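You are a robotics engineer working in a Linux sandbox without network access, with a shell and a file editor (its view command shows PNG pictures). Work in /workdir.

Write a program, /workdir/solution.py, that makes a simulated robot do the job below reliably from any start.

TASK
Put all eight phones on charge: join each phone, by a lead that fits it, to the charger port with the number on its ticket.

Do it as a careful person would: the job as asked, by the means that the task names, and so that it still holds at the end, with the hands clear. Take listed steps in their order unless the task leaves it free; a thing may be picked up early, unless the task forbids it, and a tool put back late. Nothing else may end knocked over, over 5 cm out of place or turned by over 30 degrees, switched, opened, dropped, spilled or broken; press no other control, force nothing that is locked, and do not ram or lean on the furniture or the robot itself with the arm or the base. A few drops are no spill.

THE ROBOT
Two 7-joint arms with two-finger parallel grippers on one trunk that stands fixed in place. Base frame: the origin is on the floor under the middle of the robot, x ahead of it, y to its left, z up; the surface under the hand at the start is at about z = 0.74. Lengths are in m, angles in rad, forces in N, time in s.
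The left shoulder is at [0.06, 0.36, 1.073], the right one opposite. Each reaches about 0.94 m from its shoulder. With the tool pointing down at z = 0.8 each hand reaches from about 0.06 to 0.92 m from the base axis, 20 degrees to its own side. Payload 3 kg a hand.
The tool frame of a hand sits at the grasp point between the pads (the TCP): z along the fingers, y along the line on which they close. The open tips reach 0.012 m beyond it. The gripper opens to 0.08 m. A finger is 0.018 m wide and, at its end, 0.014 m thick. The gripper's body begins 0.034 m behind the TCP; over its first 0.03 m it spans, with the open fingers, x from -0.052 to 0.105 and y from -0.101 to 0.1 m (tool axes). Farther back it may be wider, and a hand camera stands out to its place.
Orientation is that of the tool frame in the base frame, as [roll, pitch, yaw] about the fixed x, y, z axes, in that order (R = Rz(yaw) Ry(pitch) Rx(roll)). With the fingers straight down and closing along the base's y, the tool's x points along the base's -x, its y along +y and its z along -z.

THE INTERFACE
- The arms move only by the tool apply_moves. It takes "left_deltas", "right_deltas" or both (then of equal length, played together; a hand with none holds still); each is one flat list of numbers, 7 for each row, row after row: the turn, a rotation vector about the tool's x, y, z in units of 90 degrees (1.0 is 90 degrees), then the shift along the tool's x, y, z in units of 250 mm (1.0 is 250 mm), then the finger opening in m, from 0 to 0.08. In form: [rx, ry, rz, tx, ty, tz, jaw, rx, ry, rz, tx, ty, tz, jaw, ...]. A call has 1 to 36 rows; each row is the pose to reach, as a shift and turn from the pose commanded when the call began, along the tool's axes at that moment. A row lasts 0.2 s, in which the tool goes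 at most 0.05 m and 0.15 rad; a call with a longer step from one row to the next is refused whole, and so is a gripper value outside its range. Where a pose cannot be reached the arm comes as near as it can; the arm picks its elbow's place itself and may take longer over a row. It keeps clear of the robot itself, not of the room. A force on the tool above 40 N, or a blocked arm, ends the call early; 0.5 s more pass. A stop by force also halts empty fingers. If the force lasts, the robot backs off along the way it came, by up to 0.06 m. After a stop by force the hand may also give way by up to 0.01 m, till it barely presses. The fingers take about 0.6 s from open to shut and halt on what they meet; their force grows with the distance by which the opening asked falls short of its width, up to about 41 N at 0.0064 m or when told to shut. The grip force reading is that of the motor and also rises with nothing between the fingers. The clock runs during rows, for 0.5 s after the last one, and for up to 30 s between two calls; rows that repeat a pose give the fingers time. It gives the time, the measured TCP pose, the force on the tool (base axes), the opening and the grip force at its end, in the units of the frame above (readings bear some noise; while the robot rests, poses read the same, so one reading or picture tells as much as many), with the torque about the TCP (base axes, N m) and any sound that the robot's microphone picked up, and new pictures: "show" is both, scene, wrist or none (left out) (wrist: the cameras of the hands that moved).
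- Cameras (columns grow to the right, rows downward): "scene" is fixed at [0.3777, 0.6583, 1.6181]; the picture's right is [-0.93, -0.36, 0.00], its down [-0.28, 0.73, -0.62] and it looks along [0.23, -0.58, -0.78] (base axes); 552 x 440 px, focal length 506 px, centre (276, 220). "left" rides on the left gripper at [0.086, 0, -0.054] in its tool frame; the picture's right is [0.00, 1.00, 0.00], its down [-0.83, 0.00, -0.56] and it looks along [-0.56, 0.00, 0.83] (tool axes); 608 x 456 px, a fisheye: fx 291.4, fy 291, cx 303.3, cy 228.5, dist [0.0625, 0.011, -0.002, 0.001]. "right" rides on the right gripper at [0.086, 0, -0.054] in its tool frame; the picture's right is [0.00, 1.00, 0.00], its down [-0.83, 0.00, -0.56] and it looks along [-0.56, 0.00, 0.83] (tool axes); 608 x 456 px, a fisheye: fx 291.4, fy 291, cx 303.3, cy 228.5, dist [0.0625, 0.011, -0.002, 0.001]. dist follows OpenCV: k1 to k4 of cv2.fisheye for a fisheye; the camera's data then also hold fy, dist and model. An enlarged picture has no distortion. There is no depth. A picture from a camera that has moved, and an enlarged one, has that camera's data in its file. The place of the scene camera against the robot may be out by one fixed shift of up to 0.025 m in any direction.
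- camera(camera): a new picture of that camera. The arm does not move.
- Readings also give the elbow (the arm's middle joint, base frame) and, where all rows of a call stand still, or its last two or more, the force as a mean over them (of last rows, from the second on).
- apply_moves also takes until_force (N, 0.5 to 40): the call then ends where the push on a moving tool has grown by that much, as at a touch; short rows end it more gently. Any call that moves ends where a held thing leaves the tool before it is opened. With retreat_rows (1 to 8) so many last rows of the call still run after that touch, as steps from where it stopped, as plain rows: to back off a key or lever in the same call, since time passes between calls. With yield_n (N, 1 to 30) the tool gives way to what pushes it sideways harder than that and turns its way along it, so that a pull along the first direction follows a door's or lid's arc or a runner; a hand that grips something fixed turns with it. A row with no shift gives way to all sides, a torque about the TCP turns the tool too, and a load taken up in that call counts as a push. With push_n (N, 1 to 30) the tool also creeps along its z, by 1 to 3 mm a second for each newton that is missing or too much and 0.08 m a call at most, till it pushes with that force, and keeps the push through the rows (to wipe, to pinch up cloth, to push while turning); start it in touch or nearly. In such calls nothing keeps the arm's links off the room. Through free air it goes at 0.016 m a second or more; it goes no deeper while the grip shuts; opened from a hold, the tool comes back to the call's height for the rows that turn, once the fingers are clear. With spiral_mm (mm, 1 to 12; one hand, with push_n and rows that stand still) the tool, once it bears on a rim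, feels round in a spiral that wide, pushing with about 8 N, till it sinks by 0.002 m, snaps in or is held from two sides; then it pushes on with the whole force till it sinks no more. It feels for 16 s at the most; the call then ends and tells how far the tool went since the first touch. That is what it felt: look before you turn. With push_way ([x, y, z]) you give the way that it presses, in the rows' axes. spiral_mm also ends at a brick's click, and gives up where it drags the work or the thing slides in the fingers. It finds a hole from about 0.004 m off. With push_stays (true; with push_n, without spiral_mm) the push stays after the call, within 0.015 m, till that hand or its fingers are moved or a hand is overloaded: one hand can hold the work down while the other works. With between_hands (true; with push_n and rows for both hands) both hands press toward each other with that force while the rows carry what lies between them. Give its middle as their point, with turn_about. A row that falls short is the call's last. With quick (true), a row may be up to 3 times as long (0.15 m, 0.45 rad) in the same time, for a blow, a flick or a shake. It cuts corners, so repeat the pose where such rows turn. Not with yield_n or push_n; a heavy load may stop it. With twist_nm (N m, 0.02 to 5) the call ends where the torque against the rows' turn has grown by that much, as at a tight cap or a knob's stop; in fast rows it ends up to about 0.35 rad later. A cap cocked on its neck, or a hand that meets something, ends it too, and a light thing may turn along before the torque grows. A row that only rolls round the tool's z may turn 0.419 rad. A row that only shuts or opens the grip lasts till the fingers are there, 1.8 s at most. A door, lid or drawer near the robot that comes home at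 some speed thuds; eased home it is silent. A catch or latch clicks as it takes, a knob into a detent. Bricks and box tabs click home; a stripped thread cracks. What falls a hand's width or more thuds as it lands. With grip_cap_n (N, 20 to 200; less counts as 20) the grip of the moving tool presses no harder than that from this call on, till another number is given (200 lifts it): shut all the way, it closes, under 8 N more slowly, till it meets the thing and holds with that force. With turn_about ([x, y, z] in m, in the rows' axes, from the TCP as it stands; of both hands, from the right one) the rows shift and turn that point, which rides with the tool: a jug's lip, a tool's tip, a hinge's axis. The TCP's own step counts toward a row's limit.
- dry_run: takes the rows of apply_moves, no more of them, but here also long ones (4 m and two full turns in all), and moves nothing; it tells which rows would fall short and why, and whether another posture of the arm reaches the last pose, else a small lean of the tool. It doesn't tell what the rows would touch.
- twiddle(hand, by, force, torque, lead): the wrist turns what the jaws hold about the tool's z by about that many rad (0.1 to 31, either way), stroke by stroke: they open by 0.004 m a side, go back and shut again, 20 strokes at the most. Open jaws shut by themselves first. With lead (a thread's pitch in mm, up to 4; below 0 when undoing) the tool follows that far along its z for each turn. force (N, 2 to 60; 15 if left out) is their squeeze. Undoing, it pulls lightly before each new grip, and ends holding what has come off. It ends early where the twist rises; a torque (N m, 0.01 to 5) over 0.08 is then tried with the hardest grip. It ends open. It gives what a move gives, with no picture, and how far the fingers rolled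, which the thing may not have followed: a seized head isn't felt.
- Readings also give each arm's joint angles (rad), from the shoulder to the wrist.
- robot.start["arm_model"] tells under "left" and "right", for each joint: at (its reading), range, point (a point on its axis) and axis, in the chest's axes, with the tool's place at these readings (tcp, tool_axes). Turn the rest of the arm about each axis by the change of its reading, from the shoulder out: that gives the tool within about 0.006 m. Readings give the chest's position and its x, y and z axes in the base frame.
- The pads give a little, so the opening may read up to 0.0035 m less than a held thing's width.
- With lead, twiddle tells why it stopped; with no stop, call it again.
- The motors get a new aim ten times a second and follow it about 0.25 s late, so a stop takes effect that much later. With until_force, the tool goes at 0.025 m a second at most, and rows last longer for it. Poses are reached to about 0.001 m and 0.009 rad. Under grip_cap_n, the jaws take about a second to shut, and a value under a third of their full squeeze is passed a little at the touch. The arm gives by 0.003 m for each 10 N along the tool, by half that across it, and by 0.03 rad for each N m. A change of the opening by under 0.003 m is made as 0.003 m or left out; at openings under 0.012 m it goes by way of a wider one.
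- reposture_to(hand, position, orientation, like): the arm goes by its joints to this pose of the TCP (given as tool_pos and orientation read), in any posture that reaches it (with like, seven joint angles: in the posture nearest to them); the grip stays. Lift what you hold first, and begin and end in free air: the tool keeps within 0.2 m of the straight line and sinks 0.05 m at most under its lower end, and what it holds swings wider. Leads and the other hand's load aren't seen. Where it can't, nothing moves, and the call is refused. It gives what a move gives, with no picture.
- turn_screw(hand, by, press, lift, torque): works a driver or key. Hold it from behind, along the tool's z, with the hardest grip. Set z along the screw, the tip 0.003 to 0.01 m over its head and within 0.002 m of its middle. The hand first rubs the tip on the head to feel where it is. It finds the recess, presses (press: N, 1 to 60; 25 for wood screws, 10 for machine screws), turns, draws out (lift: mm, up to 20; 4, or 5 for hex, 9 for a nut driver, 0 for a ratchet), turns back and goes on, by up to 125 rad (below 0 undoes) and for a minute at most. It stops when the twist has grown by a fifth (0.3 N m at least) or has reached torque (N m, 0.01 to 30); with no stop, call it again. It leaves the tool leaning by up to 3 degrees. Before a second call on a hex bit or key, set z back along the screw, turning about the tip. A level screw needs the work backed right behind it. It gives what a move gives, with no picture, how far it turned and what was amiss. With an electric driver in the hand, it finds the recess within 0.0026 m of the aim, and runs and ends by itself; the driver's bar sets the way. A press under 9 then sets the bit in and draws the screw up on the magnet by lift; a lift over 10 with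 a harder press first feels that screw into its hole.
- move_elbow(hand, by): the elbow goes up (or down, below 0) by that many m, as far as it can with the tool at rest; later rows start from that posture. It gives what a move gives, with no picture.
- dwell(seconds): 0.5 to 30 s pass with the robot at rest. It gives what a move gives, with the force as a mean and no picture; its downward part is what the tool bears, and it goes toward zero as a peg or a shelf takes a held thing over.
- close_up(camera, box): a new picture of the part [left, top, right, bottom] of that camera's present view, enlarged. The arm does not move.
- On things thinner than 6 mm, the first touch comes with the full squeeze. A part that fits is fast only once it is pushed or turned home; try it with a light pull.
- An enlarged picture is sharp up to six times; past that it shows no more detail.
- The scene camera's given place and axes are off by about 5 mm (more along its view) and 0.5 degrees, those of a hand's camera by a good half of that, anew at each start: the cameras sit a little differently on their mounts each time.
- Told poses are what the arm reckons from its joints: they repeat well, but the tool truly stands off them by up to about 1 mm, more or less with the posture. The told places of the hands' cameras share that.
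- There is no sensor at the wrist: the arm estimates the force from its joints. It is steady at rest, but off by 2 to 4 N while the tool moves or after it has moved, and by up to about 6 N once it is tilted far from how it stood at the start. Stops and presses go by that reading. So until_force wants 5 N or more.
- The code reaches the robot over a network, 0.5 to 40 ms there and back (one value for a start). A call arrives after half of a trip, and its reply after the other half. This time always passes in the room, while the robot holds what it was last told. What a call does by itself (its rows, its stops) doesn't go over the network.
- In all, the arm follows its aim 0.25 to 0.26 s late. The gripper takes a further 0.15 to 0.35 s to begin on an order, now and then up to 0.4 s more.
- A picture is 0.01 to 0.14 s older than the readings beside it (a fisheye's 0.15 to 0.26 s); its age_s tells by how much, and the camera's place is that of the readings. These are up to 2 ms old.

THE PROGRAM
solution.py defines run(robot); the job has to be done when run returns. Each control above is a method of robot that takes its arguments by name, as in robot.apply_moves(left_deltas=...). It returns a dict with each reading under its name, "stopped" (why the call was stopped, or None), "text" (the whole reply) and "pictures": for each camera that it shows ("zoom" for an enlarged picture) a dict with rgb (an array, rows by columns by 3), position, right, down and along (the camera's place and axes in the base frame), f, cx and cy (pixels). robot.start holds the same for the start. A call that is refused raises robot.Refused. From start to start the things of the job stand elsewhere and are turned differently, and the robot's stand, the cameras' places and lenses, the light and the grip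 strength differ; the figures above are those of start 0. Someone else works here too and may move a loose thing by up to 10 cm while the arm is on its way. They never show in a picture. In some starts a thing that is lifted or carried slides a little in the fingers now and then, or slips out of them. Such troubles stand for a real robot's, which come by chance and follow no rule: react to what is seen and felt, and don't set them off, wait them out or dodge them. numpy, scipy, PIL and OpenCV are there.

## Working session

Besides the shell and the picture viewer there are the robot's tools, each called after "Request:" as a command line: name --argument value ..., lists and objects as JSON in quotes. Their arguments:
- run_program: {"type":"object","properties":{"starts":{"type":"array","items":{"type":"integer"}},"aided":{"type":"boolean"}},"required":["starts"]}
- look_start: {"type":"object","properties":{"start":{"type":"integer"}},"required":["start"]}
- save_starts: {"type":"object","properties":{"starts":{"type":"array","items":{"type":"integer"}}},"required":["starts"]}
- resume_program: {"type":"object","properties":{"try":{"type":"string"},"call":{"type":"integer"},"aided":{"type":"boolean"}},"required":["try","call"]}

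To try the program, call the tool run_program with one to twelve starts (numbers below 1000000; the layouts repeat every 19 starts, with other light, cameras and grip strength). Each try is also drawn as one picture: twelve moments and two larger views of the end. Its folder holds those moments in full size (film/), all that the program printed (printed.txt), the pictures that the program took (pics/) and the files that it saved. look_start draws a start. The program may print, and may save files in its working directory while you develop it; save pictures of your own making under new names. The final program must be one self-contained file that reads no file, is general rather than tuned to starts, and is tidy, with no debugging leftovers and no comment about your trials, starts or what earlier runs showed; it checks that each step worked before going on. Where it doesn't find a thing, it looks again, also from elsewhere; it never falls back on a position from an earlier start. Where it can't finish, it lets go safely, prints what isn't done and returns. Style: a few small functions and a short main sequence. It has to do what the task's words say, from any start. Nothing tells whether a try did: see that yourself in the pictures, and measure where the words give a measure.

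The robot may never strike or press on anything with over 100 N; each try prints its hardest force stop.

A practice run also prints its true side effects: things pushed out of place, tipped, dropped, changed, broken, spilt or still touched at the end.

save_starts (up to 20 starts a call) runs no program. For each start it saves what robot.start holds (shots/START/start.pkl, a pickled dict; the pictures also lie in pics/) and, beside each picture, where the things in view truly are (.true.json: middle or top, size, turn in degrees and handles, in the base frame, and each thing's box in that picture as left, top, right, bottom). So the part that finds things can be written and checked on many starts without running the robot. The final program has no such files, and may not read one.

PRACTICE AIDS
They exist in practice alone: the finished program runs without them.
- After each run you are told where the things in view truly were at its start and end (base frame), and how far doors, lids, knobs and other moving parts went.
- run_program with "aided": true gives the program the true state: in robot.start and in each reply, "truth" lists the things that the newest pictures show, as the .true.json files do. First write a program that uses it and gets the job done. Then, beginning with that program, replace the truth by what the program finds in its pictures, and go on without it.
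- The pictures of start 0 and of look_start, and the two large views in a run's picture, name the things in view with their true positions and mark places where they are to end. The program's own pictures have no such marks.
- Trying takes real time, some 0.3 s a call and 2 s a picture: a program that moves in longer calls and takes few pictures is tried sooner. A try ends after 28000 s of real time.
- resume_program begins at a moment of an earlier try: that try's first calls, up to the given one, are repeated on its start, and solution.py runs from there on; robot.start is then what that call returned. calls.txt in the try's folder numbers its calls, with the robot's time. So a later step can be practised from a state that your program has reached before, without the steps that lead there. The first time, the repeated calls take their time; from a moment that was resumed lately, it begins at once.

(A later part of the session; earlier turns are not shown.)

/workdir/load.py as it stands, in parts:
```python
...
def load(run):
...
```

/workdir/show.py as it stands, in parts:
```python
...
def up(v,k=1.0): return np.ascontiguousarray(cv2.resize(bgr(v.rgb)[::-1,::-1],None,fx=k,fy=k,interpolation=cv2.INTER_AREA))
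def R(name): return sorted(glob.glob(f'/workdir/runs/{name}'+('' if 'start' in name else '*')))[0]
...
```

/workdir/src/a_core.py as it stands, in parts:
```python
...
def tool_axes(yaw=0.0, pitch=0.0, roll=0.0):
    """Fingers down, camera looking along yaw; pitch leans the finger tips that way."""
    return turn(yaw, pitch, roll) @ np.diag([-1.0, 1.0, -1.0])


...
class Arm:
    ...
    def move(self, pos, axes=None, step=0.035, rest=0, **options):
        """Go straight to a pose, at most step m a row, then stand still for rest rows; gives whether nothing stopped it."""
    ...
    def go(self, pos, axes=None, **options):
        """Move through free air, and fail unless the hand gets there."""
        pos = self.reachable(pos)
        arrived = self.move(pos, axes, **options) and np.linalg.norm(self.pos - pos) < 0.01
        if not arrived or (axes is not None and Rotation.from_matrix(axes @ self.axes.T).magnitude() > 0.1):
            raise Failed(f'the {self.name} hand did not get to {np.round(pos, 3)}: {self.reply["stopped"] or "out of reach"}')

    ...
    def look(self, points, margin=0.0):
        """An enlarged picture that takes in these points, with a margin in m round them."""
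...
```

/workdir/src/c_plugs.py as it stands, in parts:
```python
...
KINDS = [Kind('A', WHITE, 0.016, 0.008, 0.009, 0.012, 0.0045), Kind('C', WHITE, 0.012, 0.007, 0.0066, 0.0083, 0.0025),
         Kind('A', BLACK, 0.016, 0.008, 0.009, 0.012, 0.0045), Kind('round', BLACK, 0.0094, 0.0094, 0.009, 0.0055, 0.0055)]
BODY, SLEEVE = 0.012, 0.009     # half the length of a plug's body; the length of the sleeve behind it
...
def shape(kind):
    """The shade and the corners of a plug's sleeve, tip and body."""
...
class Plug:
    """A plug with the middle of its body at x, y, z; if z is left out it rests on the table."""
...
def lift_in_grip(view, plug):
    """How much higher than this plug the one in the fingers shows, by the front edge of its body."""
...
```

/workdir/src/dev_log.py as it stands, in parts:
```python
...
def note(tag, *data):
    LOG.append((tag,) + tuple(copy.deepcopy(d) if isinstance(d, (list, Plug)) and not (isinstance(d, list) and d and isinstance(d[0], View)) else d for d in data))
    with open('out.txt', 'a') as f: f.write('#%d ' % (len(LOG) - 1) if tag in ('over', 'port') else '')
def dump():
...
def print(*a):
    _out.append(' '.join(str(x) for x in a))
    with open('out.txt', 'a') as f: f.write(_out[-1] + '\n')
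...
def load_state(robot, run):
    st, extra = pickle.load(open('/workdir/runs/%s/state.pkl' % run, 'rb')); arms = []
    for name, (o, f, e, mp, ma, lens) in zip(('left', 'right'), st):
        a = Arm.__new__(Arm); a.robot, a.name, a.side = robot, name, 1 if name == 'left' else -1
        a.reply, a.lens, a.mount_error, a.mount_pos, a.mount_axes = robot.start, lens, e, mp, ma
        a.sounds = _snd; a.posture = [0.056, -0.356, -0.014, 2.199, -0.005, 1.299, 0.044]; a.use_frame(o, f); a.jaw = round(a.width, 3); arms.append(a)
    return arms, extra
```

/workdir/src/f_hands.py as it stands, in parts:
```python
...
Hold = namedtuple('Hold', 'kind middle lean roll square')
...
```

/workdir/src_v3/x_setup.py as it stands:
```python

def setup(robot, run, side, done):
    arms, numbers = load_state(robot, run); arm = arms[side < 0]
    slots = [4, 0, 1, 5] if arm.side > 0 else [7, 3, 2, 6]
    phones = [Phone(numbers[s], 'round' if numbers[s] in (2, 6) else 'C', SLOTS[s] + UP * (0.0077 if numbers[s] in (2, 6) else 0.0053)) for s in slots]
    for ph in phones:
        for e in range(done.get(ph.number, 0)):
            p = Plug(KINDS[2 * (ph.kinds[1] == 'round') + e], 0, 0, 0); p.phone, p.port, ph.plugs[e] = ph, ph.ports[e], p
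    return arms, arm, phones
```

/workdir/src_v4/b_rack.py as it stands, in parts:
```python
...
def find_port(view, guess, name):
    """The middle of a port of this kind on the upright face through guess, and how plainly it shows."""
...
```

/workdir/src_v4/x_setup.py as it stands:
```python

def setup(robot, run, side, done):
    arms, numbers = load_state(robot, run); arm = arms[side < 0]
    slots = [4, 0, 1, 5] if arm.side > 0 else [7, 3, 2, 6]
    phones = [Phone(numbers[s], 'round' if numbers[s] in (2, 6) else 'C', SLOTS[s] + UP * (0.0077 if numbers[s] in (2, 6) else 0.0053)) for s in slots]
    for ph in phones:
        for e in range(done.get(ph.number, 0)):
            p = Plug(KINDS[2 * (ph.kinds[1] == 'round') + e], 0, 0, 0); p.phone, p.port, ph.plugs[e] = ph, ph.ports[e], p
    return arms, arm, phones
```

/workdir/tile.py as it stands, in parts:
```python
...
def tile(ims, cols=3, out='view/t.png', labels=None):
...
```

```bash
cd /workdir && cat src/f_hands.py; cat lg.py; cat show.py; cat dv.py
```

```text
# ---------------------------------------------------------------- picking up and laying down

GAP = 0.0025    # between an open finger and the plug
HANGING = 0.5   # the height of the hand at which a lead hangs clear of the table

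# How a plug is held: its middle in the tool frame, the hand's lean at which it lies level, its roll,
# and whether it was set square in the fingers rather than picked off the table.
Hold = namedtuple('Hold', 'kind middle lean roll square')


def look_down(arm):
    """A map of this arm's side of the table."""
    arm.jaw = 0.08
    arm.rise(0.18)
    arm.jaw, post = 0.03, (np.array([0.11, arm.side * 0.335, 0.39]), tool_axes(0, -0.35))
    arm.move(*post, rest=2)
    arm.unwind()
    arm.go(*post)
    xs, ys = (-0.21, 0.045, 0.3), np.sort(arm.side * np.array([-0.03, 0.27, 0.57]))
    views = [arm.look(plane([0, 0, 0], [1, 0, 0], [0, 1, 0], xs[i:i + 2], ys[j:j + 2]), 0.004) for i in (0, 1) for j in (0, 1)]
    arm.views = views  # dev
    return Map(views, [xs[0], ys[0]], [xs[2], ys[2]])


def hover(arm, place, axes):
    """Bring the hand over a place on the table."""
    if arm.pos[2] > 0.17:
        arm.go(spot(place, 0.16), axes)
    arm.go(spot(place, 0.06), axes, rest=2)


def touch_down(arm, pos, axes):
    """Lower the hand to a place on the table, slowly and by feel at the end."""
    arm.go(pos + 0.016 * UP, axes, step=0.02)
    arm.move(pos, axes, until_force=7, rest=1)


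def let_go(arm, by=0.012):
    """Open the fingers by so much and draw the hand straight up."""
    arm.grip(min(arm.width + by, 0.08))
    arm.move(arm.pos + 0.045 * UP, step=0.02)


def inspect(arm, plug, yaw):
    """Look at a plug from close by, aslant and then from behind; gives how exactly it lies."""
    place, views = flat(plug.pos), []
    asides = place + 1j * np.exp(1j * yaw) * arm.side * np.array([0.08, -0.08, 0.05, -0.05, 0.025, -0.025, 0])
    for where in (asides[np.argmax(hand_fits(arm, asides, yaw, 0.06))], place):
        hover(arm, where, tool_axes(yaw))
        views.append(arm.look(plug.pos, 0.04))
    seen = measure(views, plug)
    note('pair', *views, plug, seen); print('close', seen.kind.name, seen.kind.shade, 'at', seen.pos, 'd', (1e3 * (seen.pos - plug.pos)).round(1), 'hd %.2f yaw %.2f roll %.2f pitch %.2f low %.1f score %.2f' % (seen.heading, yaw, seen.roll, seen.pitch, seen.low * 1e3, seen.score), seen.fits)  # dev
    if seen.score < (0.45 if plug.kind.shade == WHITE else 0.2) or abs(flat(seen.pos) - place) > 0.012:
        raise Failed('the plug is no longer where it was seen')
    return seen


def take_plug(arm, plug, yaw, lean):
    """Grip a plug, if possible so that it lies level when the hand leans by this much, and raise it."""
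    about = np.pi * (abs(wrap(yaw - plug.heading)) > np.pi / 2)
    pitch = 0 if about else np.clip(lean + plug.pitch, -0.35 * ramp(plug.pos[0], 0.2, 0.12), lean + 0.05)
    skew, width = abs(wrap(yaw + about - plug.heading)), np.ptp(plug.parts()[2][1] @ turn(plug.heading)[:, 1])
    opening = arm.jaw = width / np.cos(skew) + 0.018 * np.tan(skew) + 2 * GAP
    axes, middle = tool_axes(yaw, pitch), plug.pos + GRIP_AT * plug.axes[:, 0]
    roll = plug.roll * (plug.kind.name != 'round')
    depth = min(plug.kind.height / 2 + 0.0015 * abs(np.sin(roll)), middle[2] - 0.0006 - 0.009 * abs(np.sin(pitch)))
    pos = middle + (depth - FINGER_TIP) * axes[:, 2]
    touch_down(arm, pos, axes)
    print('down', (1e3 * (arm.pos - pos)).round(1), arm.reply['stopped'] is not None, 'depth %.1f' % (1e3 * depth))  # dev
    if arm.pos[2] > pos[2] + depth + 0.0008:
        raise Failed('a finger came down on something')
    arm.grip(0)
    print('width %.1f of %.1f' % (1e3 * arm.width, 1e3 * width))  # dev
    if arm.width > width + 0.0007:      # a cable has got in between: grip above it
        arm.grip(opening)
        arm.move(pos + depth * UP, axes, rest=1)
        arm.grip(0)
        print('again %.1f' % (1e3 * arm.width))  # dev
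    if abs(roll) > 0.6 and arm.holds(plug.kind.height):     # the squeeze has set it on edge
        roll = np.sign(roll) * np.pi / 2
    elif abs(roll) < 0.6 and arm.holds(plug.kind.width - 0.0012):   # or flat
        roll = 0.0
    elif not width - 0.0026 < arm.width < width + 0.0007:
        raise Failed('the fingers did not close on the plug alone')
    hold = Hold(plug.kind, (plug.pos - arm.pos) @ tool_axes(plug.heading, pitch) * [1, 0, 1], pitch - plug.pitch, roll, False)
    arm.go(arm.pos + 0.02 * UP - 0.003 * plug.axes[:, 0], step=0.01)
    return hold


def take_cable(arm, table, place, yaw):
    """Pinch a cable that lies on the table."""
    table.tried.append(place)
    arm.jaw = 0.015
    hover(arm, place, tool_axes(yaw))
    touch_down(arm, spot(place, FINGER_TIP + 0.0002), tool_axes(yaw))
    arm.grip(0)
    print('cable', round(arm.pos[2], 4), arm.width)  # dev
    if not 0.0006 < arm.width < 0.0026:
        raise Failed('the fingers did not close on the cable alone')


def drag(arm, table, pull):
    """Pull a lead along the table by its cable."""
    note('drag', *pull[1:]); print('drag', np.round(pull, 3))  # dev
    take_cable(arm, table, pull.place, pull.yaw)
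    arm.go(spot(pull.place, 0.025), step=0.012)
    arm.go(spot(pull.goal, 0.025), tool_axes(pull.goal_yaw), step=0.02)
    arm.move(spot(pull.goal, 0.016), until_force=7, rest=1)
    let_go(arm)


def lift_off(arm):
    """Raise the held plug from the table, on this side of the rack."""
    arm.go(arm.pos + [-0.012, -arm.side * 0.005, 0.035], step=0.02)
    y = abs(arm.pos[1])
    arm.go(np.array([min(arm.pos[0], 0.12), arm.side * min(y, max(y - 0.05, 0.32)), 0.14]), step=0.03)


def hang_out(arm, place, yaw):
    """Lift the held lead till it hangs over a place, free of all the others."""
    arm.go(np.array([min(arm.pos[0], 0.15), np.clip(arm.pos[1], -0.4, 0.4), 0.2]), step=0.02)
    arm.go(spot(place, HANGING), tool_axes(yaw), step=0.02, rest=3)
    print('hang', np.round(place, 3)); note('hang', arm.look([spot(place), spot(place, 0.25)], 0.15), place)  # dev


def put_down(arm, place, yaw, lean=0.0):
    """Lay what the hand holds on the table."""
    print('put', np.round(place, 3), round(yaw, 2), round(lean, 2))  # dev
    axes = tool_axes(yaw, np.clip(lean, 0, 0.14))
    arm.rise(0.06)
    arm.go(spot(place, np.clip(arm.pos[2], 0.06, 0.14)), axes, step=0.025)
    touch_down(arm, spot(place, 0.0145), axes)
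    let_go(arm)


def leave_rack(arm):
    """Lift what the hand holds clear of the rack and the charger."""
    arm.go(np.array([min(arm.pos[0], 0.17), arm.pos[1], max(arm.pos[2], 0.13)]), step=0.02)


def give_up(arm):
    """After a step that failed: lay down whatever the hand carries, and raise the hand."""
    if arm.jaw == 0 and arm.width > 0.0006 and arm.pos[2] > 0.025:
        with suppress(Failed):
            leave_rack(arm)
            return put_down(arm, 0.08 + 0.36j * arm.side, 0.5 * arm.side)
    let_go(arm, 0.012 if abs(arm.pos[1]) > 0.19 else 0.004)


# ---------------------------------------------------------------- plugging in

def lean_for(arm, port):
    """How far the hand has to lean forward to reach a port."""
    return 0.14 * (abs(flat(port) - arm.shoulder) > FAR)


def fit_for(hold, least):
    """Whether a plug held like this can be pushed into a port at which the hand has to lean by least."""
    return abs(hold.roll) < 0.08 and least - (0.06 if hold.kind.name == 'A' else 0.25) < hold.lean < 0.35


def holds_square(arm, kind):
    """Whether the fingers are shut on the sides of such a plug; a round one may be turned any way."""
    return arm.holds(kind.width) or (kind.name == 'round' and arm.holds(kind.width + 0.0024))


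def facing(arm, hold, gap=0.0):
    """The pose in which the other hand, pointing at the held plug's tip, has its fingers round the body's front."""
    axes = arm.axes @ tool_axes(0, hold.lean).T @ turn(roll=hold.roll)
    return (arm.pos + arm.axes @ hold.middle + (FINGER_TIP + 0.004 + gap) * axes[:, 0],
            axes @ [[0, 0, -1], [-arm.side, 0, 0], [0, arm.side, 0]])


def regrip(arm, helper, hold, lean):
    """Have the other hand take the held plug and turn it square to the fingers, which then grip it anew."""
    kind = hold.kind
    hold = hold._replace(roll=hold.roll + np.pi * arm.side * (kind.name == 'C' and arm.side * hold.roll < -0.9))
    square = Hold(kind, np.array([GRIP_AT, 0, FINGER_TIP - kind.height / 2 - 0.0005]), lean, 0.0, True)
    if arm.pos[2] < 0.3:
        arm.go(np.array([0.04, arm.side * min(abs(arm.pos[1]), 0.25), 0.2]), tool_axes())
    arm.go(np.array([0.04, arm.side * 0.08, 0.26]), tool_axes(-arm.side * np.pi / 2, 0.7 + hold.lean), rest=2)
    try:
        helper.jaw = kind.height + 0.013
        helper.go(*facing(arm, hold, 0.1))
        helper.go(*facing(arm, hold, 0.025), step=0.02, rest=1)
        helper.move(*facing(arm, hold), until_force=7, rest=1)
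        print('helper', (1e3 * (helper.pos - facing(arm, hold)[0])).round(1), helper.reply['stopped'] is not None, 'roll %.2f' % hold.roll)  # dev
        helper.grip(0)
        print('helper width %.1f' % (1e3 * helper.width)); note('g', arm.look(arm.pos + arm.axes @ [-0.006, 0, 0.008], 0.026))  # dev
        if not kind.height - 0.0022 < helper.width < kind.height + 0.003:
            raise Failed('the other hand did not get hold of the plug')
        arm.grip(kind.width + 0.009)
        helper.move(*facing(arm, square), rest=2)
        print('turned', (1e3 * (helper.pos - facing(arm, square)[0])).round(1), 'width %.1f' % (1e3 * helper.width))  # dev
        arm.grip(0)
    finally:
        helper.grip(kind.height + 0.009)
        helper.move(helper.pos - 0.08 * helper.axes[:, 2], step=0.02)
        park(helper)
    print('regripped %.1f' % (1e3 * arm.width)); note('g', arm.look(arm.pos + arm.axes @ [-0.006, 0, 0.008], 0.026))  # dev
    arm.go(np.array([0.06, arm.side * 0.2, 0.2]), tool_axes(0, lean))
    if not holds_square(arm, kind):
        raise Failed('the plug did not sit square in the fingers')
    return square


def approach(arm, at_mouth, axes, aside):
    """Bring the held plug before a port. Coming down aside of it, the hand sweeps cables out of the way."""
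    arm.go(spot(flat(at_mouth) - 0.021 + 1j * aside, max(at_mouth[2] + 0.025, 0.12)), axes, step=0.025)
    arm.go(at_mouth + [-0.013, aside, 0.02], axes, step=0.03)
    for y in (aside, -0.4 * aside) if aside else ():
        arm.move(at_mouth + [-0.007, y, 0], axes, until_force=10)
    arm.move(at_mouth - [0.009, 0, 0], axes, until_force=10, rest=2)
    return np.linalg.norm(arm.pos - at_mouth + [0.009, 0, 0]) < 0.003


def aim(arm, hold, port):
    """By how much the hand has to shift for the held plug to meet a phone's port; None if the plug has moved in the fingers."""
    middle, is_round = arm.pos + arm.axes @ hold.middle, hold.kind.name == 'round'
    view = arm.look(arm.pos + arm.axes @ [-0.006, 0, 0.008], 0.026)
    seen, score = find_port(view, port, hold.kind.name)
    lift = lift_in_grip(view, Plug(hold.kind, *middle[:2], 0, z=middle[2]))
    note('port', view, hold.kind, arm.pos, arm.axes, hold.middle, port); print('port', (1e3 * (seen - port)).round(1), round(score, 2), 'lift %.1f' % (1e3 * lift), arm.width)  # dev
    shift = (seen - port) * (score > 0.15 and np.linalg.norm(seen - port) < 0.0025)
    if is_round and not hold.square:
        return shift - lift * UP if abs(lift) < 0.0013 else None
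    return shift if abs(lift) < 0.003 else None


def push_home(arm, kind, at_mouth, axes):
    """Push the held plug straight into the port before it; gives whether it snapped in."""
    arm.go(at_mouth - [0.003, 0, 0], axes, step=0.003)
    arm.heard('snap')
    for force in (22, 12):
        arm.move(at_mouth + [kind.tip + 0.009, 0, 0], axes, until_force=force, step=0.001)
        print('push', arm.reply['stopped'] is not None, (1e3 * (arm.pos - at_mouth)).round(1), arm.force.round(0), arm.sounds)  # dev
        if arm.heard('snap'):
            return True
    note('stuck', arm.look(arm.pos + arm.axes @ [-0.006, 0, 0.008], 0.026))  # dev
    arm.move(at_mouth - [0.012, 0, 0], axes, step=0.003)
    return False


def plug_in(arm, helper, hold, phone, end):
    """Plug the held plug into its port and let it go."""
    port = phone.ports[end]
    lean = lean_for(arm, port)
    well_held = fit_for(hold, lean)
    for aside in (0, 0.03, -0.03) if end else (0, 0):
        if not well_held:
            hold = regrip(arm, helper, hold, lean)
        axes = tool_axes(0, hold.lean)
        at_mouth = port - axes @ hold.middle - [BODY + hold.kind.tip, 0, 0]
        there = approach(arm, at_mouth, axes, arm.side * aside)
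        if arm.width < 0.004:
            raise Failed('the plug slipped out of the fingers')
        if not there: print('not there', (1e3 * (arm.pos - at_mouth)).round(1))  # dev
        if not end: note('port', arm.look(arm.pos + arm.axes @ [-0.006, 0, 0.008], 0.026), hold.kind, arm.pos, arm.axes, hold.middle, port); print('port A')  # dev
        shift = aim(arm, hold, port) if end and there else np.zeros(3)
        if there and shift is not None and push_home(arm, hold.kind, at_mouth + shift, axes):
            let_go(arm, 0.004)
            phone.seated[end] = True
            note('done', arm.look(port - [0.02, 0, 0], 0.04)); print('== in', phone.number, end, round(arm.reply['time']))  # dev
            return
        well_held = end and shift is not None and (hold.square or not aside)
        leave_rack(arm)
    raise Failed(f'the {hold.kind.name} plug for ticket {phone.number} did not snap in')


def unplug(arm, phone, end):
    """Grip the plug that sits in a port and draw it out; gives how it is held."""
    kind, port = phone.kinds[end], phone.ports[end]
    hold = Hold(kind, np.array([GRIP_AT, 0, FINGER_TIP - kind.height / 2]), lean_for(arm, port), 0.0, True)
    axes = tool_axes(0, hold.lean)
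    pos = port - axes @ hold.middle - [BODY, 0, 0]
    arm.jaw = kind.width + (0.012 if end else 0.002)
    arm.go(spot(flat(pos) - 0.012, 0.2), axes)
    arm.go(pos + 0.02 * UP, axes, step=0.03, rest=1)
    arm.move(pos, axes, until_force=15, rest=1)
    arm.grip(0)
    print('unplug', (1e3 * (arm.pos - pos)).round(1), arm.width); note('g', arm.look(arm.pos + arm.axes @ [-0.006, 0, 0.008], 0.04))  # dev
    if not holds_square(arm, kind) or not arm.move(arm.pos - [0.02, 0, 0], step=0.002, rest=1):
        let_go(arm, 0.004)
        raise Failed('the plug did not come out of its port')
    phone.seated[end] = False
    leave_rack(arm)
    return hold
import sys,re,glob
# compact log: one line per step
for r in sys.argv[1:]:
  for d in sorted(glob.glob(f'/workdir/runs/{r}'+('' if 'start' in r else '_*'))):
    print('#####',d.split('/')[-1]); line=''
    for l in open(d+'/out.txt'):
        l=l.strip(); m=re.match(r'(#\d+) leads (\d+) (\[.*\]) (\d+)',l)
        if m:
            print(line); line=f"{m[1]} t{m[2]} "+','.join(re.findall(r"'([^']*)'",m[3]))
        elif l.startswith(('phone','choices','down','check','seated')): 
            if l.startswith('down') and 'True' in l: line+=' dn'+re.findall(r'-?[\d.]+',l)[2]
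        elif l.startswith('way'):
            m=re.search(r'\] \d+ \[ ?(\S+) +(\S+) .*\] (\S+)',l); line+=' '+l.split()[1].upper()+(f'({float(m[1]):.2f},{float(m[2]):.2f},{m[3]})' if m else '')
        elif l.startswith('close'):
            m=re.search(r'hd (\S+) yaw (\S+) roll (\S+) pitch (\S+) low (\S+) score (\S+)',l); sk=float(m[2])-float(m[1])
            line+=f' {l.split()[1][0]}'+(f' sk{sk:.1f}' if abs(sk)>.06 else '')+(f' r{m[3]}' if abs(float(m[3]))>.06 else '')+(f' p{m[4]}' if abs(float(m[4]))>.06 else '')+(f' low{m[5]}' if abs(float(m[5]))>1.3 else '')+(f' s{m[6]}' if float(m[6])<.6 else '')
        elif l.startswith('width'): line+=' w'+l.split()[1]
        elif ' port ' in l and l.startswith('#'): line+=' '+l.split()[0]+(' L'+l.split('lift ')[1].split()[0] if 'lift' in l else '')
        elif l.startswith('hang'): line+=' h'+l[6:-2]
        elif l.startswith('push'):
            if 'snap' not in l: line+=' NOSNAP'+re.findall(r'\[([^\]]*)\]',l)[0].split()[0]
        elif l.startswith('drag'):
            v=[complex(a.replace(' ','')) for a in re.findall(r'-?[\d.]+ *[+-][\d.]+ *j',l)]; line+=f' c{v[0].real:.0f} {v[1].real:.2f},{v[1].imag:.2f}>{v[3].real:.2f},{v[3].imag:.2f}'
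        elif l.startswith('cable'): line+=' cw'+str(round(float(l.split()[2])*1e3,1))
        elif l.startswith('== in'): line+=' IN'+''.join(l.split()[2:4])
        elif l.startswith('helper width'): line+=' hw'+l.split()[2]
        elif l.startswith('helper'): line+=' H'+('!'+l[7:l.index(']')+1] if 'True' in l else '')
        elif l.startswith('turned'): pass
        elif l.startswith('regripped'): line+=' rw'+l.split()[1]
        elif l.startswith('put'): line+=' put'
        else: line+=' | '+l.replace('; looking again','').replace('the fingers did not close on','no grip on')[:110]
    print(line)
from dplugs import *
import sys
S.note=lambda *a:None
def omap(e,step=0.0005):
    ys=np.sort(e[1]*np.array([0.1 if len(e)<7 else -0.03,0.57])); return S.Map(e[2],[-0.21,ys[0]],[0.3,ys[1]])
def up(v,k=1.0): return np.ascontiguousarray(cv2.resize(bgr(v.rgb)[::-1,::-1],None,fx=k,fy=k,interpolation=cv2.INTER_AREA))
def R(name): return sorted(glob.glob(f'/workdir/runs/{name}'+('' if 'start' in name else '*')))[0]
if __name__=='__main__':
    L=load(R(sys.argv[1])); tags=sys.argv[2].split(','); ims=[]; lab=[]
    k=float(sys.argv[4]) if len(sys.argv)>4 else 0.7
    lo,hi=(map(int,sys.argv[5].split(':')) if len(sys.argv)>5 else (0,9999))
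    for n,e in enumerate(L):
        if e[0] not in tags or not lo<=n<hi: continue
        if e[0]=='over':
            d=next((x for x in L[n+1:n+3] if x[0] in ('drag','over')),None); d=d if d and d[0]=='drag' else None
            ims.append(draw(omap(e),e[3],[getattr(l,'path',l) for l in e[4]]+([S.spot(np.array([d[1],d[3]]))] if d else []),scale=0.6*k,marks=[S.spot(d[1])] if d else []))
        else: ims.append(up(e[1],k))
        lab.append(n)
    tile(ims,int(sys.argv[3]),labels=lab)
from show import *
# dv.py run:idx,idx ... -> tiles
ims=[];lab=[]
k=float(sys.argv[1]); cols=int(sys.argv[2])
for a in sys.argv[3:]:
    r,ix=a.split(':'); L=load(R(r))
    for n in map(int,ix.split(',')):
        e=L[n]
        if e[0]=='over':
            d=next((x for x in L[n+1:n+3] if x[0] in ('drag','over')),None); d=d if d and d[0]=='drag' else None
            ims.append(draw(omap(e),e[3],[getattr(l,'path',l) for l in e[4]]+([S.spot(np.array([d[1],d[3]]))] if d else []),scale=0.6*k,marks=[S.spot(d[1])] if d else []))
        else: ims.append(up(e[1],k))
        lab.append(f'{r[-2:]}:{n}')
tile(ims,cols,labels=lab)
```

```bash
cd /workdir && ls runs/028_start1 && python - <<'E'
from show import *
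for r in ('028_start1','028_start2','028_start6','028_start11'):
    L=load(R(r)); print(r,[(i,e[0]) for i,e in enumerate(L) if i>7])
E
python show.py 028_start2 over 4 0.7
```

```text
calls.txt
film
film.png
log.pkl
out.txt
pics
printed.txt
solution.py
state.pkl
028_start1 [(8, 'over'), (9, 'pair'), (10, 'hang'), (11, 'port'), (12, 'done'), (13, 'over'), (14, 'pair'), (15, 'port'), (16, 'done'), (17, 'over'), (18, 'pair'), (19, 'hang'), (20, 'port'), (21, 'done'), (22, 'over'), (23, 'pair'), (24, 'port'), (25, 'done'), (26, 'rackview'), (27, 'over'), (28, 'pair'), (29, 'over'), (30, 'pair'), (31, 'hang'), (32, 'port'), (33, 'done'), (34, 'over'), (35, 'pair'), (36, 'g'), (37, 'g'), (38, 'port'), (39, 'done'), (40, 'over'), (41, 'pair'), (42, 'hang'), (43, 'port'), (44, 'done'), (45, 'rackview')]
028_start2 [(8, 'over'), (9, 'pair'), (10, 'hang'), (11, 'port'), (12, 'stuck'), (13, 'g'), (14, 'g'), (15, 'port'), (16, 'done'), (17, 'over'), (18, 'pair'), (19, 'over'), (20, 'drag'), (21, 'over'), (22, 'pair'), (23, 'port'), (24, 'stuck'), (25, 'port'), (26, 'g'), (27, 'g'), (28, 'port'), (29, 'stuck'), (30, 'rackview'), (31, 'over'), (32, 'drag'), (33, 'over'), (34, 'drag'), (35, 'over'), (36, 'pair'), (37, 'hang'), (38, 'port'), (39, 'done'), (40, 'over'), (41, 'drag'), (42, 'rackview')]
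028_start6 [(8, 'over'), (9, 'pair'), (10, 'hang'), (11, 'port'), (12, 'done'), (13, 'over'), (14, 'pair'), (15, 'port'), (16, 'done'), (17, 'over'), (18, 'pair'), (19, 'hang'), (20, 'port'), (21, 'done'), (22, 'over'), (23, 'pair'), (24, 'port'), (25, 'done'), (26, 'rackview'), (27, 'over'), (28, 'pair'), (29, 'hang'), (30, 'port'), (31, 'done'), (32, 'over'), (33, 'pair'), (34, 'port'), (35, 'done'), (36, 'over'), (37, 'pair'), (38, 'hang'), (39, 'port'), (40, 'done'), (41, 'over'), (42, 'pair'), (43, 'port'), (44, 'done'), (45, 'rackview')]
028_start11 [(8, 'over'), (9, 'pair'), (10, 'hang'), (11, 'port'), (12, 'done'), (13, 'over'), (14, 'pair'), (15, 'g'), (16, 'g'), (17, 'port'), (18, 'done'), (19, 'over'), (20, 'pair'), (21, 'hang'), (22, 'port'), (23, 'done'), (24, 'over'), (25, 'pair'), (26, 'rackview'), (27, 'over'), (28, 'pair'), (29, 'hang'), (30, 'port'), (31, 'done'), (32, 'over'), (33, 'pair'), (34, 'port'), (35, 'done'), (36, 'over'), (37, 'pair'), (38, 'hang'), (39, 'port'), (40, 'done'), (41, 'over'), (42, 'pair'), (43, 'port'), (44, 'done'), (45, 'rackview')]
```

View /workdir/view/t.png

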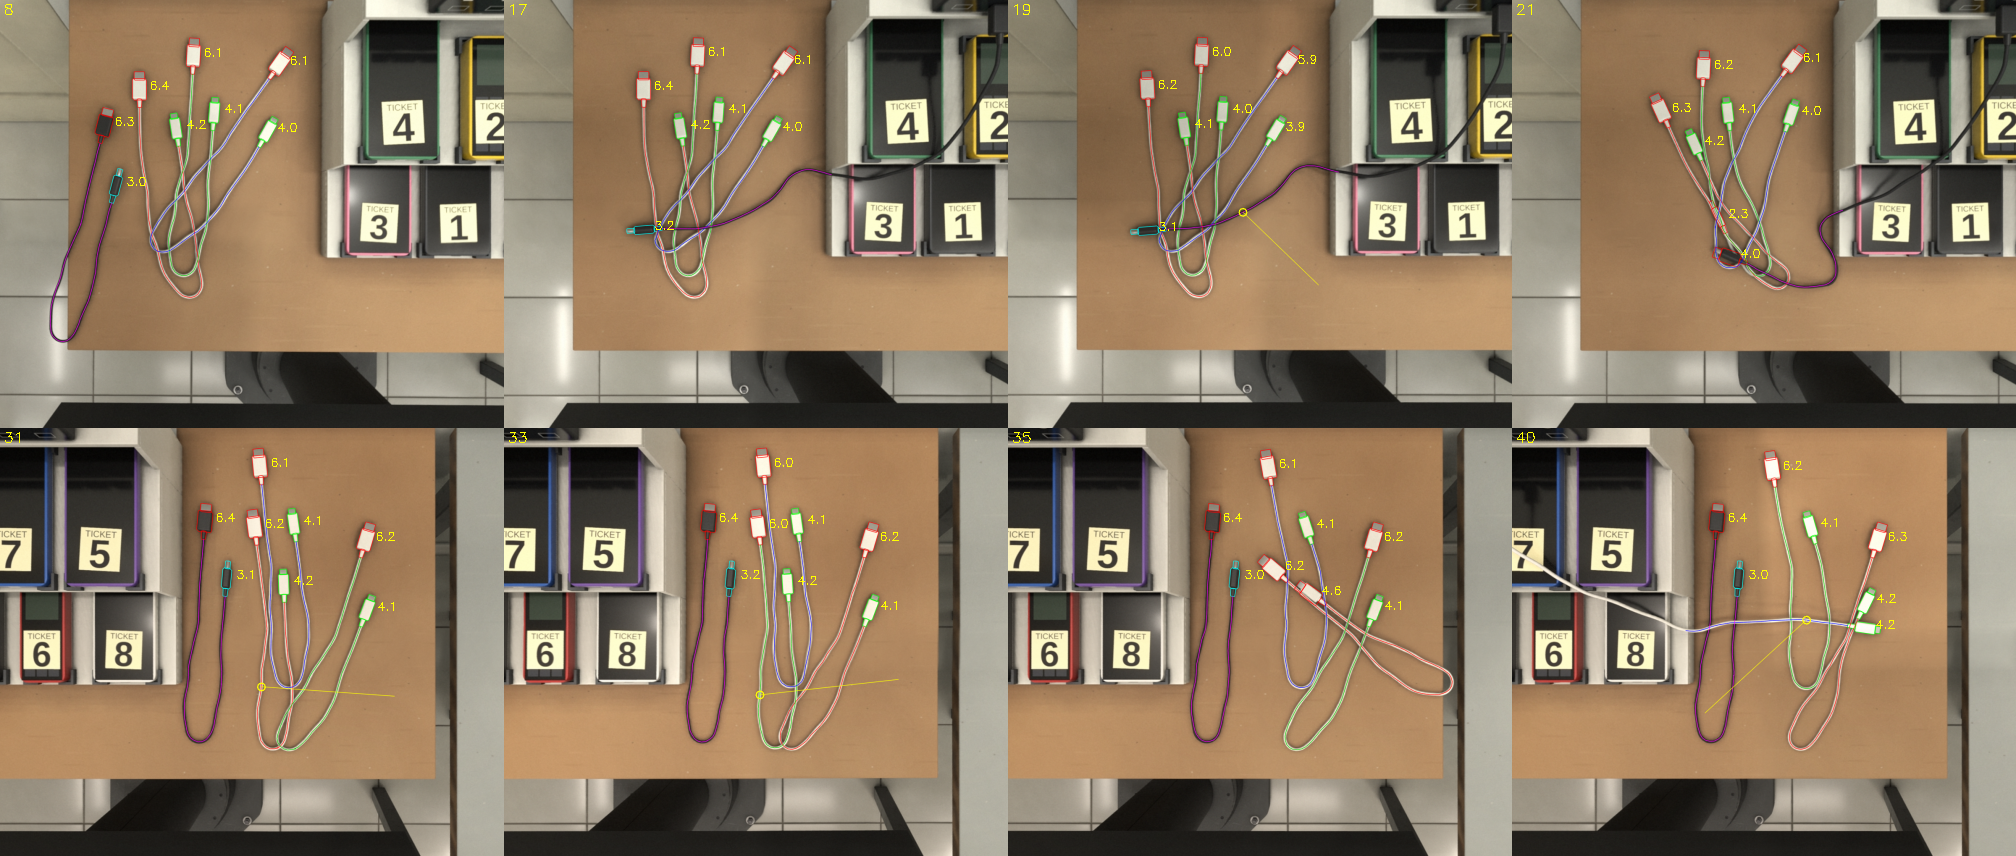

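```bash
cd /workdir && python dv.py 0.62 4 028_start2:11,12,23,24,28,29 028_start1:15,16 && grep -n -A12 '#21 leads' runs/028_start2/out.txt | cut -c1-200; grep -n -B1 -A4 '#28 port\|#11 port' runs/028_start2/out.txt | cut -c1-200; grep -A3 '#15 port' runs/028_start1/out.txt runs/028_start6/out.txt | cut -c1-200
```

```text
46:#21 leads 214 [('AC', 11), ('AC', 13), ('AC', 11), ('A*r', 28)] 8
47-choices 5.9 0.0 17.6
48-choices 4.6 0.0 13.9
49-choices 5.5 1.5 18.0
50-way grip ['grip', 'grip', 'start over'] 0 [-0.0059  0.31    0.0047] 1.17
51-close round 1 at [-0.0049  0.3098  0.0086] d [ 1.  -0.3  3.9] hd 1.17 yaw 1.17 roll 0.67 pitch -0.10 low 1.5 score 0.28 [0.25, 0.27]
52-down [-0.2 -0.6  0.4] False depth 4.7
53-width 11.9 of 11.2
54-#23 port [ 0.   0.4 -0.4] 0.26 lift 1.2 0.0116
55-push True [ 3.3 -0.2 -1. ] [-0. -1. -1.] []
56-push True [ 3.2 -0.3 -0.8] [-0. -0. -1.] []
57-#25 port [0.  1.5 3.4] 0.07 lift 2.2 0.0088
58-helper [-0.  -0.2  0.2] False roll 0.00
18-hang (0.06+0.44j)
19:#11 port A
20-push True [8.1 0.2 0. ] [-0. -1. -0.] []
21-push True [ 8.   0.2 -0.1] [-0. -0. -0.] []
22-helper [ 0.1 -0.4  0.5] False roll 0.00
23-helper width 7.5
--
61-regripped 8.5
62:#28 port [ 0.   0.4 -0.6] 0.24 lift -0.4 0.0085
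63-push True [ 3.3  0.2 -0.1] [-3. -1.  0.] []
64-push True [ 3.3  0.4 -0.1] [-1.  0. -0.] []
65-the round plug for ticket 2 did not snap in; looking again
66-put (0.08+0.36j) 0.5 0.0
runs/028_start1/out.txt:#15 port [ 0.  -0.2  0.4] 0.21 lift 1.0 0.0087
runs/028_start1/out.txt-push True [10.7  0.3 -0.9] [-0. -1.  1.] ['heard: snap']
runs/028_start1/out.txt-== in 2 1 154
runs/028_start1/out.txt-#17 leads 160 [('AC', -3), ('AC', 1), ('AC', -3)] 6
--
runs/028_start6/out.txt:#15 port [ 0.  5. -5.] 0.13 lift 0.6 0.0116
runs/028_start6/out.txt-push True [ 9.6  0.1 -0.1] [1. 1. 2.] ['heard: snap']
runs/028_start6/out.txt-== in 2 1 153
runs/028_start6/out.txt-#17 leads 159 [('AC', -1), ('AC', -2), ('AC', -1)] 6
```

View /workdir/view/t.png

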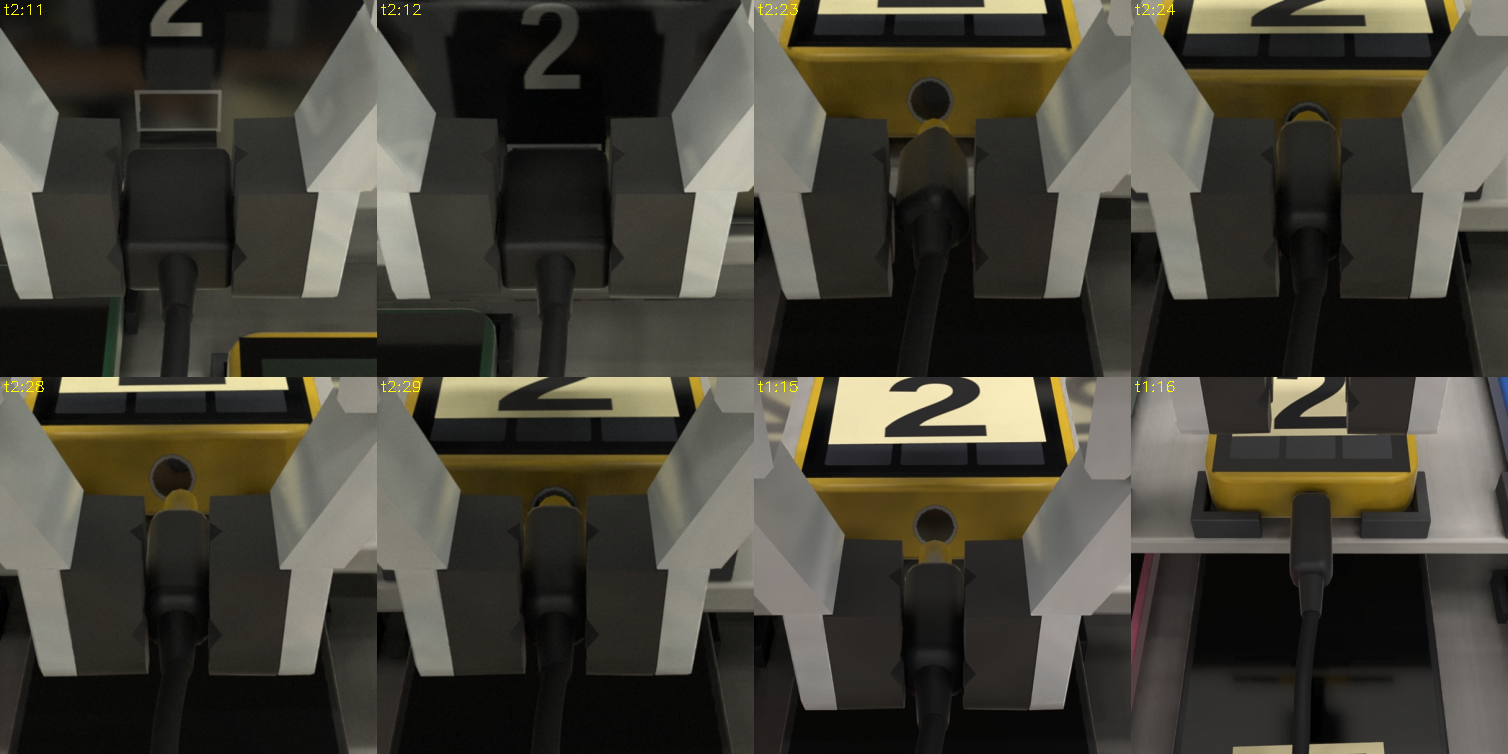

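```bash
cd /workdir && cat dport.py; cat src/x_setup.py; cat src/x_exp14.py; cat mk.sh; grep -n "" runs/028_start2/calls.txt | sed -n '1,3p'; grep -n "^ *[0-9]* .* 2[789][0-9]\.[0-9]" runs/028_start2/calls.txt | head -40
```

```text
from show import *
def held(e):
    _, view, kind, pos, axes, middle, port = e
    return S.Plug(kind, *(pos + axes @ middle)[:2], 0, 0, 0, (pos + axes @ middle)[2])
def over(e, k=0.6, plug=None):
    view=e[1]; im=bgr(view.rgb).copy(); p=plug or held(e)
    for shade,c in p.parts():
        cv2.polylines(im,[cv2.convexHull(np.int32(view.project(c)*16))],True,(0,0,255),1,cv2.LINE_AA,shift=4)
    im=im[::-1,::-1]; h,w=im.shape[:2]; im=im[int(h*.15):,int(w*.25):int(w*.75)]
    return np.ascontiguousarray(cv2.resize(im,None,fx=k,fy=k,interpolation=cv2.INTER_AREA))
if __name__=='__main__':
    ims=[];lab=[]
    for a in sys.argv[3:]:
        r,ix=a.split(':'); L=load(R(r))
        for n in map(int,ix.split(',')): ims.append(over(L[n],float(sys.argv[1]))); lab.append(f'{r[-2:]}:{n}')
    tile(ims,int(sys.argv[2]),labels=lab)

def setup(robot, run, side, done):
    arms, numbers = load_state(robot, run); arm = arms[side < 0]
    slots = [4, 5, 0, 1] if arm.side > 0 else [7, 6, 3, 2]
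    phones = [Phone(numbers[s], 'round' if numbers[s] in (2, 6) else 'C', SLOTS[s] + UP * (0.0077 if numbers[s] in (2, 6) else 0.0053)) for s in slots]
    for ph in phones:
        for e in range(done.get(ph.number, 0)): ph.seated[e] = True
    return arms, arm, phones

def run(robot):
    arms, numbers = load_state(robot, '026_start5'); arm = arms[0]
    def st(tag): print(tag, arm.pos, np.array(arm.reply['left_joint angles']), arm.reply['stopped'], [l for l in arm.reply['text'].splitlines() if not l.startswith(('left_', 'right_', 'chest', 'time'))])
    st('start')
    print(json.dumps(pickle.load(open('/workdir/shots/5/start.pkl','rb'))['arm_model']['left']['range']))
    arm.move(arm.pos + 0.05 * UP); st('up')
    arm.move(arm.pos + [0.05, 0, 0]); st('fwd')
    try:
        arm.read(robot.reposture_to(hand='left', position=[0.45, 0.42, 1.0], orientation=[np.pi, 0, np.pi], like=arm.posture)); st('repost')
    except robot.Refused as e: print('refused', e)
cd /workdir; cat src/[a-h]_*.py src/dev_log.py src/dev_main.py $1 > solution.py; python -c "import solution"
1:1 1.6 s apply_moves
2:2 3.3 s apply_moves
3:3 3.3 s close_up
```

```bash
cd /workdir && python dport.py 1.0 4 028_start2:23,28 028_start1:15 028_start6:15
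```

```text
(no output)
```

View /workdir/view/t.png

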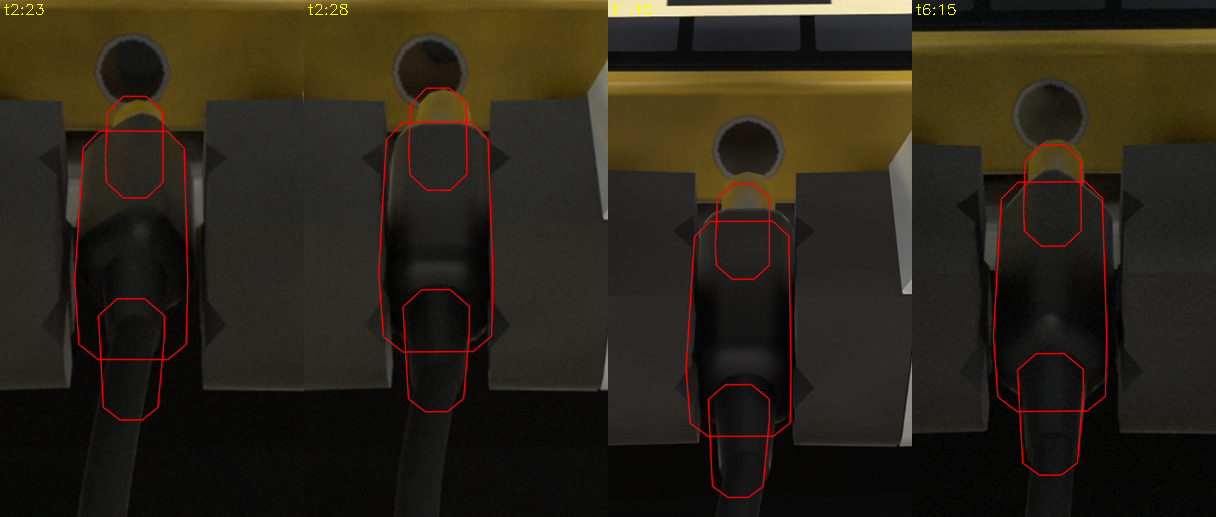

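```bash
cd /workdir && python - <<'E'
from show import *
L=load(R('028_start2')); 
for n in (23,28,29): print(n, L[n][1].index, L[n][3:] if n==28 else '')
idx=L[28][1].index; k=-1
for l in open('runs/028_start2/calls.txt'):
    if 'close_up' in l:
        k+=1
        if k in (idx,idx+1): print(l.strip())
E
```

```text
23 50 
28 55 (array([0.0626, 0.0431, 0.0887]), array([[-1.    ,  0.0028, -0.003 ],
       [ 0.0028,  1.    ,  0.0016],
       [ 0.003 ,  0.0016, -1.    ]]), array([-0.007 ,  0.    ,  0.0068]), array([0.1   , 0.0437, 0.0817]))
29 56 
197 290.9 s close_up
201 297.3 s close_up
```

```bash
cd /workdir && cat > src/x_exp15.py <<'E'

def run(robot):
    arms, numbers = load_state(robot, '028_start2'); arm = arms[0]; arm.jaw = 0
    hold = Hold(KINDS[3], np.array([-0.007, 0, 0.0068]), 0, 0, True); port = np.array([0.1, 0.0437, 0.0817]); axes = tool_axes()
    at_mouth = port - axes @ hold.middle - [BODY + 0.009, 0, 0]
    try:
        for dy, dz in ((0.4, 0), (0.9, 0.5), (0.9, -0.6), (0, 0.5), (1.9, 0.5), (-0.8, 0.5), (0.9, 1.3), (0.9, -1.3), (2.7, 0.5), (0.9, 2.0), (0.4, -0.6)):
            off = np.array([0, dy, dz]) / 1e3
            arm.move(at_mouth + off - [0.009, 0, 0], axes, step=0.003, rest=2)
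            view = arm.look(arm.pos + arm.axes @ [-0.006, 0, 0.008], 0.026); seen, score = find_port(view, port, 'round')
            note('port', view, hold.kind, arm.pos, arm.axes, hold.middle, port)
            print('try', dy, dz, 'port', (1e3 * (seen - port)).round(1), round(score, 2), 'lift %.1f' % (1e3 * lift_in_grip(view, Plug(hold.kind, *(arm.pos + arm.axes @ hold.middle)[:2], 0, z=(arm.pos + arm.axes @ hold.middle)[2]))), arm.width)
            arm.go(at_mouth + off - [0.003, 0, 0], axes, step=0.003)
            arm.move(at_mouth + off + [0.018, 0, 0], axes, until_force=22, step=0.001)
            print('   push', arm.reply['stopped'] is not None, (1e3 * (arm.pos - at_mouth - off)).round(1), arm.force.round(0), arm.sounds); arm.sounds[:] = []
            note('stuck', arm.look(arm.pos + arm.axes @ [-0.006, 0, 0.008], 0.026))
            arm.move(at_mouth + off - [0.012, 0, 0], axes, step=0.002); print('   back', arm.reply['stopped'], arm.sounds); arm.sounds[:] = []
    finally: dump()
E
sh mk.sh src/x_exp15.py
```

```text
(no output)
```

Request:
resume_program --try "028_start2" --call 197

```text
start 2: the program ran to its end; ended at 383 s after 66 calls; force stops 0; side effects: cs lead6 b is still touched; picture: runs/029_start2/film.png
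truly, at the start (base frame, m): short white lead middle [0.449, 0.317, 0.744]; white usb a plug middle [0.608, 0.315, 0.744], turned -93.0 degrees; white usb c plug middle [0.539, 0.29, 0.744], turned -95.0 degrees; short white lead middle [0.396, -0.32, 0.743]; white usb a plug middle [0.556, -0.298, 0.744], turned -83.0 degrees; white usb c plug middle [0.487, -0.333, 0.743], turned -88.0 degrees; short black lead middle [0.368, 0.449, 0.742]; black usb a plug middle [0.525, 0.42, 0.744], turned -105.0 degrees; black round plug middle [0.454, 0.406, 0.745], turned -105.0 degrees; short white lead middle [0.469, -0.333, 0.742]; white usb a plug middle [0.628, -0.305, 0.744], turned -85.0 degrees; white usb c plug middle [0.559, -0.345, 0.743], turned -82.0 degrees; short white lead middle [0.419, 0.343, 0.744]; white usb a plug middle [0.568, 0.379, 0.744], turned -90.0 degrees; white usb c plug middle [0.52, 0.335, 0.745], turned -81.0 degrees; short black lead middle [0.403, -0.238, 0.742]
truly, at the end (base frame, m): short white lead middle [0.443, 0.283, 0.744]; white usb a plug middle [0.593, 0.317, 0.744], turned -93.0 degrees; white usb c plug middle [0.539, 0.288, 0.744], turned -83.0 degrees; short white lead middle [0.396, -0.32, 0.743]; white usb a plug middle [0.556, -0.298, 0.744], turned -83.0 degrees; white usb c plug middle [0.487, -0.333, 0.743], turned -88.0 degrees; short black lead middle [0.42, 0.044, 0.799]; black usb a plug middle [0.585, 0.055, 0.876], turned -90.0 degrees; black round plug middle [0.445, 0.018, 0.824], turned -2.0 degrees; short white lead middle [0.469, -0.333, 0.742]; white usb a plug middle [0.628, -0.305, 0.744], turned -85.0 degrees; white usb c plug middle [0.559, -0.345, 0.743], turned -82.0 degrees; short white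 lead middle [0.413, 0.287, 0.745]; white usb a plug middle [0.544, 0.368, 0.744], turned -66.0 degrees; white usb c plug middle [0.502, 0.327, 0.744], turned -67.0 degrees; short black lead middle [0.403, -0.238, 0.742]
```

```bash
cd /workdir && cat runs/029_start2/out.txt; python - <<'E'
from show import *
L=load(R('029_start2')); ims=[]
for e in L:
    im=up(e[1],0.6); h,w=im.shape[:2]; ims.append(np.ascontiguousarray(im[:int(h*.8),int(w*.25):int(w*.75)]))
tile(ims,11 if 0 else 8,labels=list(range(len(ims))))
E
```

```text
#0 try 0.4 0 port [ 0.   0.2 -0.8] 0.29 lift -0.4 0.0085
   push True [3.6 0.3 0.5] [-1.  0.  0.] []
   back None []
#2 try 0.9 0.5 port [ 0.  -4.8  3.5] 0.1 lift 0.2 0.0085
   push True [ 7.1 -0.3 -0.5] [-1.  2.  1.] ['heard: snap']
   back None []
  !! 309.7 left [0.0542 0.0439 0.0866] None ['heard: pop']
#4 try 0.9 -0.6 port [ 0.   0.5 -0.8] 0.31 lift 1.4 0.0085
   push True [-0.5  0.2 -1.8] [-2. -0.  2.] ['heard: pop']
   back None []
#6 try 0 0.5 port [ 0.  -4.5  3.4] 0.1 lift 2.8 0.0085
   push True [ 0.2 -0.1 -0.8] [-1.  1.  0.] []
   back None []
#8 try 1.9 0.5 port [ 0.  -4.8  3.8] 0.13 lift 2.0 0.0085
   push False [17.  -0.  -0.9] [-3.  0. -0.] []
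   back None []
#10 try -0.8 0.5 port [0.  4.1 1.9] 0.08 lift 3.0 0.0085
   push True [-1.8 -0.1 -0.9] [-3.  1.  1.] []
   back None []
#12 try 0.9 1.3 port [0.  5.  3.4] 0.06 lift 2.8 0.0088
   push True [ 0.1 -0.3 -0.5] [-1. -1. -0.] []
   back None []
#14 try 0.9 -1.3 port [ 0.   1.4 -0.2] 0.22 lift 2.0 0.0088
   push False [16.9  0.3  0.2] [-5. -0.  1.] []
   back None []
#16 try 2.7 0.5 port [ 0.  -5.   3.9] 0.09 lift 2.6 0.0085
   push True [ 1.5 -0.9 -0.7] [-3. -0. -0.] []
   back None []
#18 try 0.9 2.0 port [ 0.  -4.6  2.4] 0.18 lift 4.6 0.0085
   push True [ 0.7 -0.6 -1. ] [-4. -0.  0.] []
   back None []
#20 try 0.4 -0.6 port [0.  4.9 2.9] 0.12 lift 4.8 0.0085
   push True [ 0.5 -0.2 -0.9] [-5.  1. -1.] []
   back None []
```

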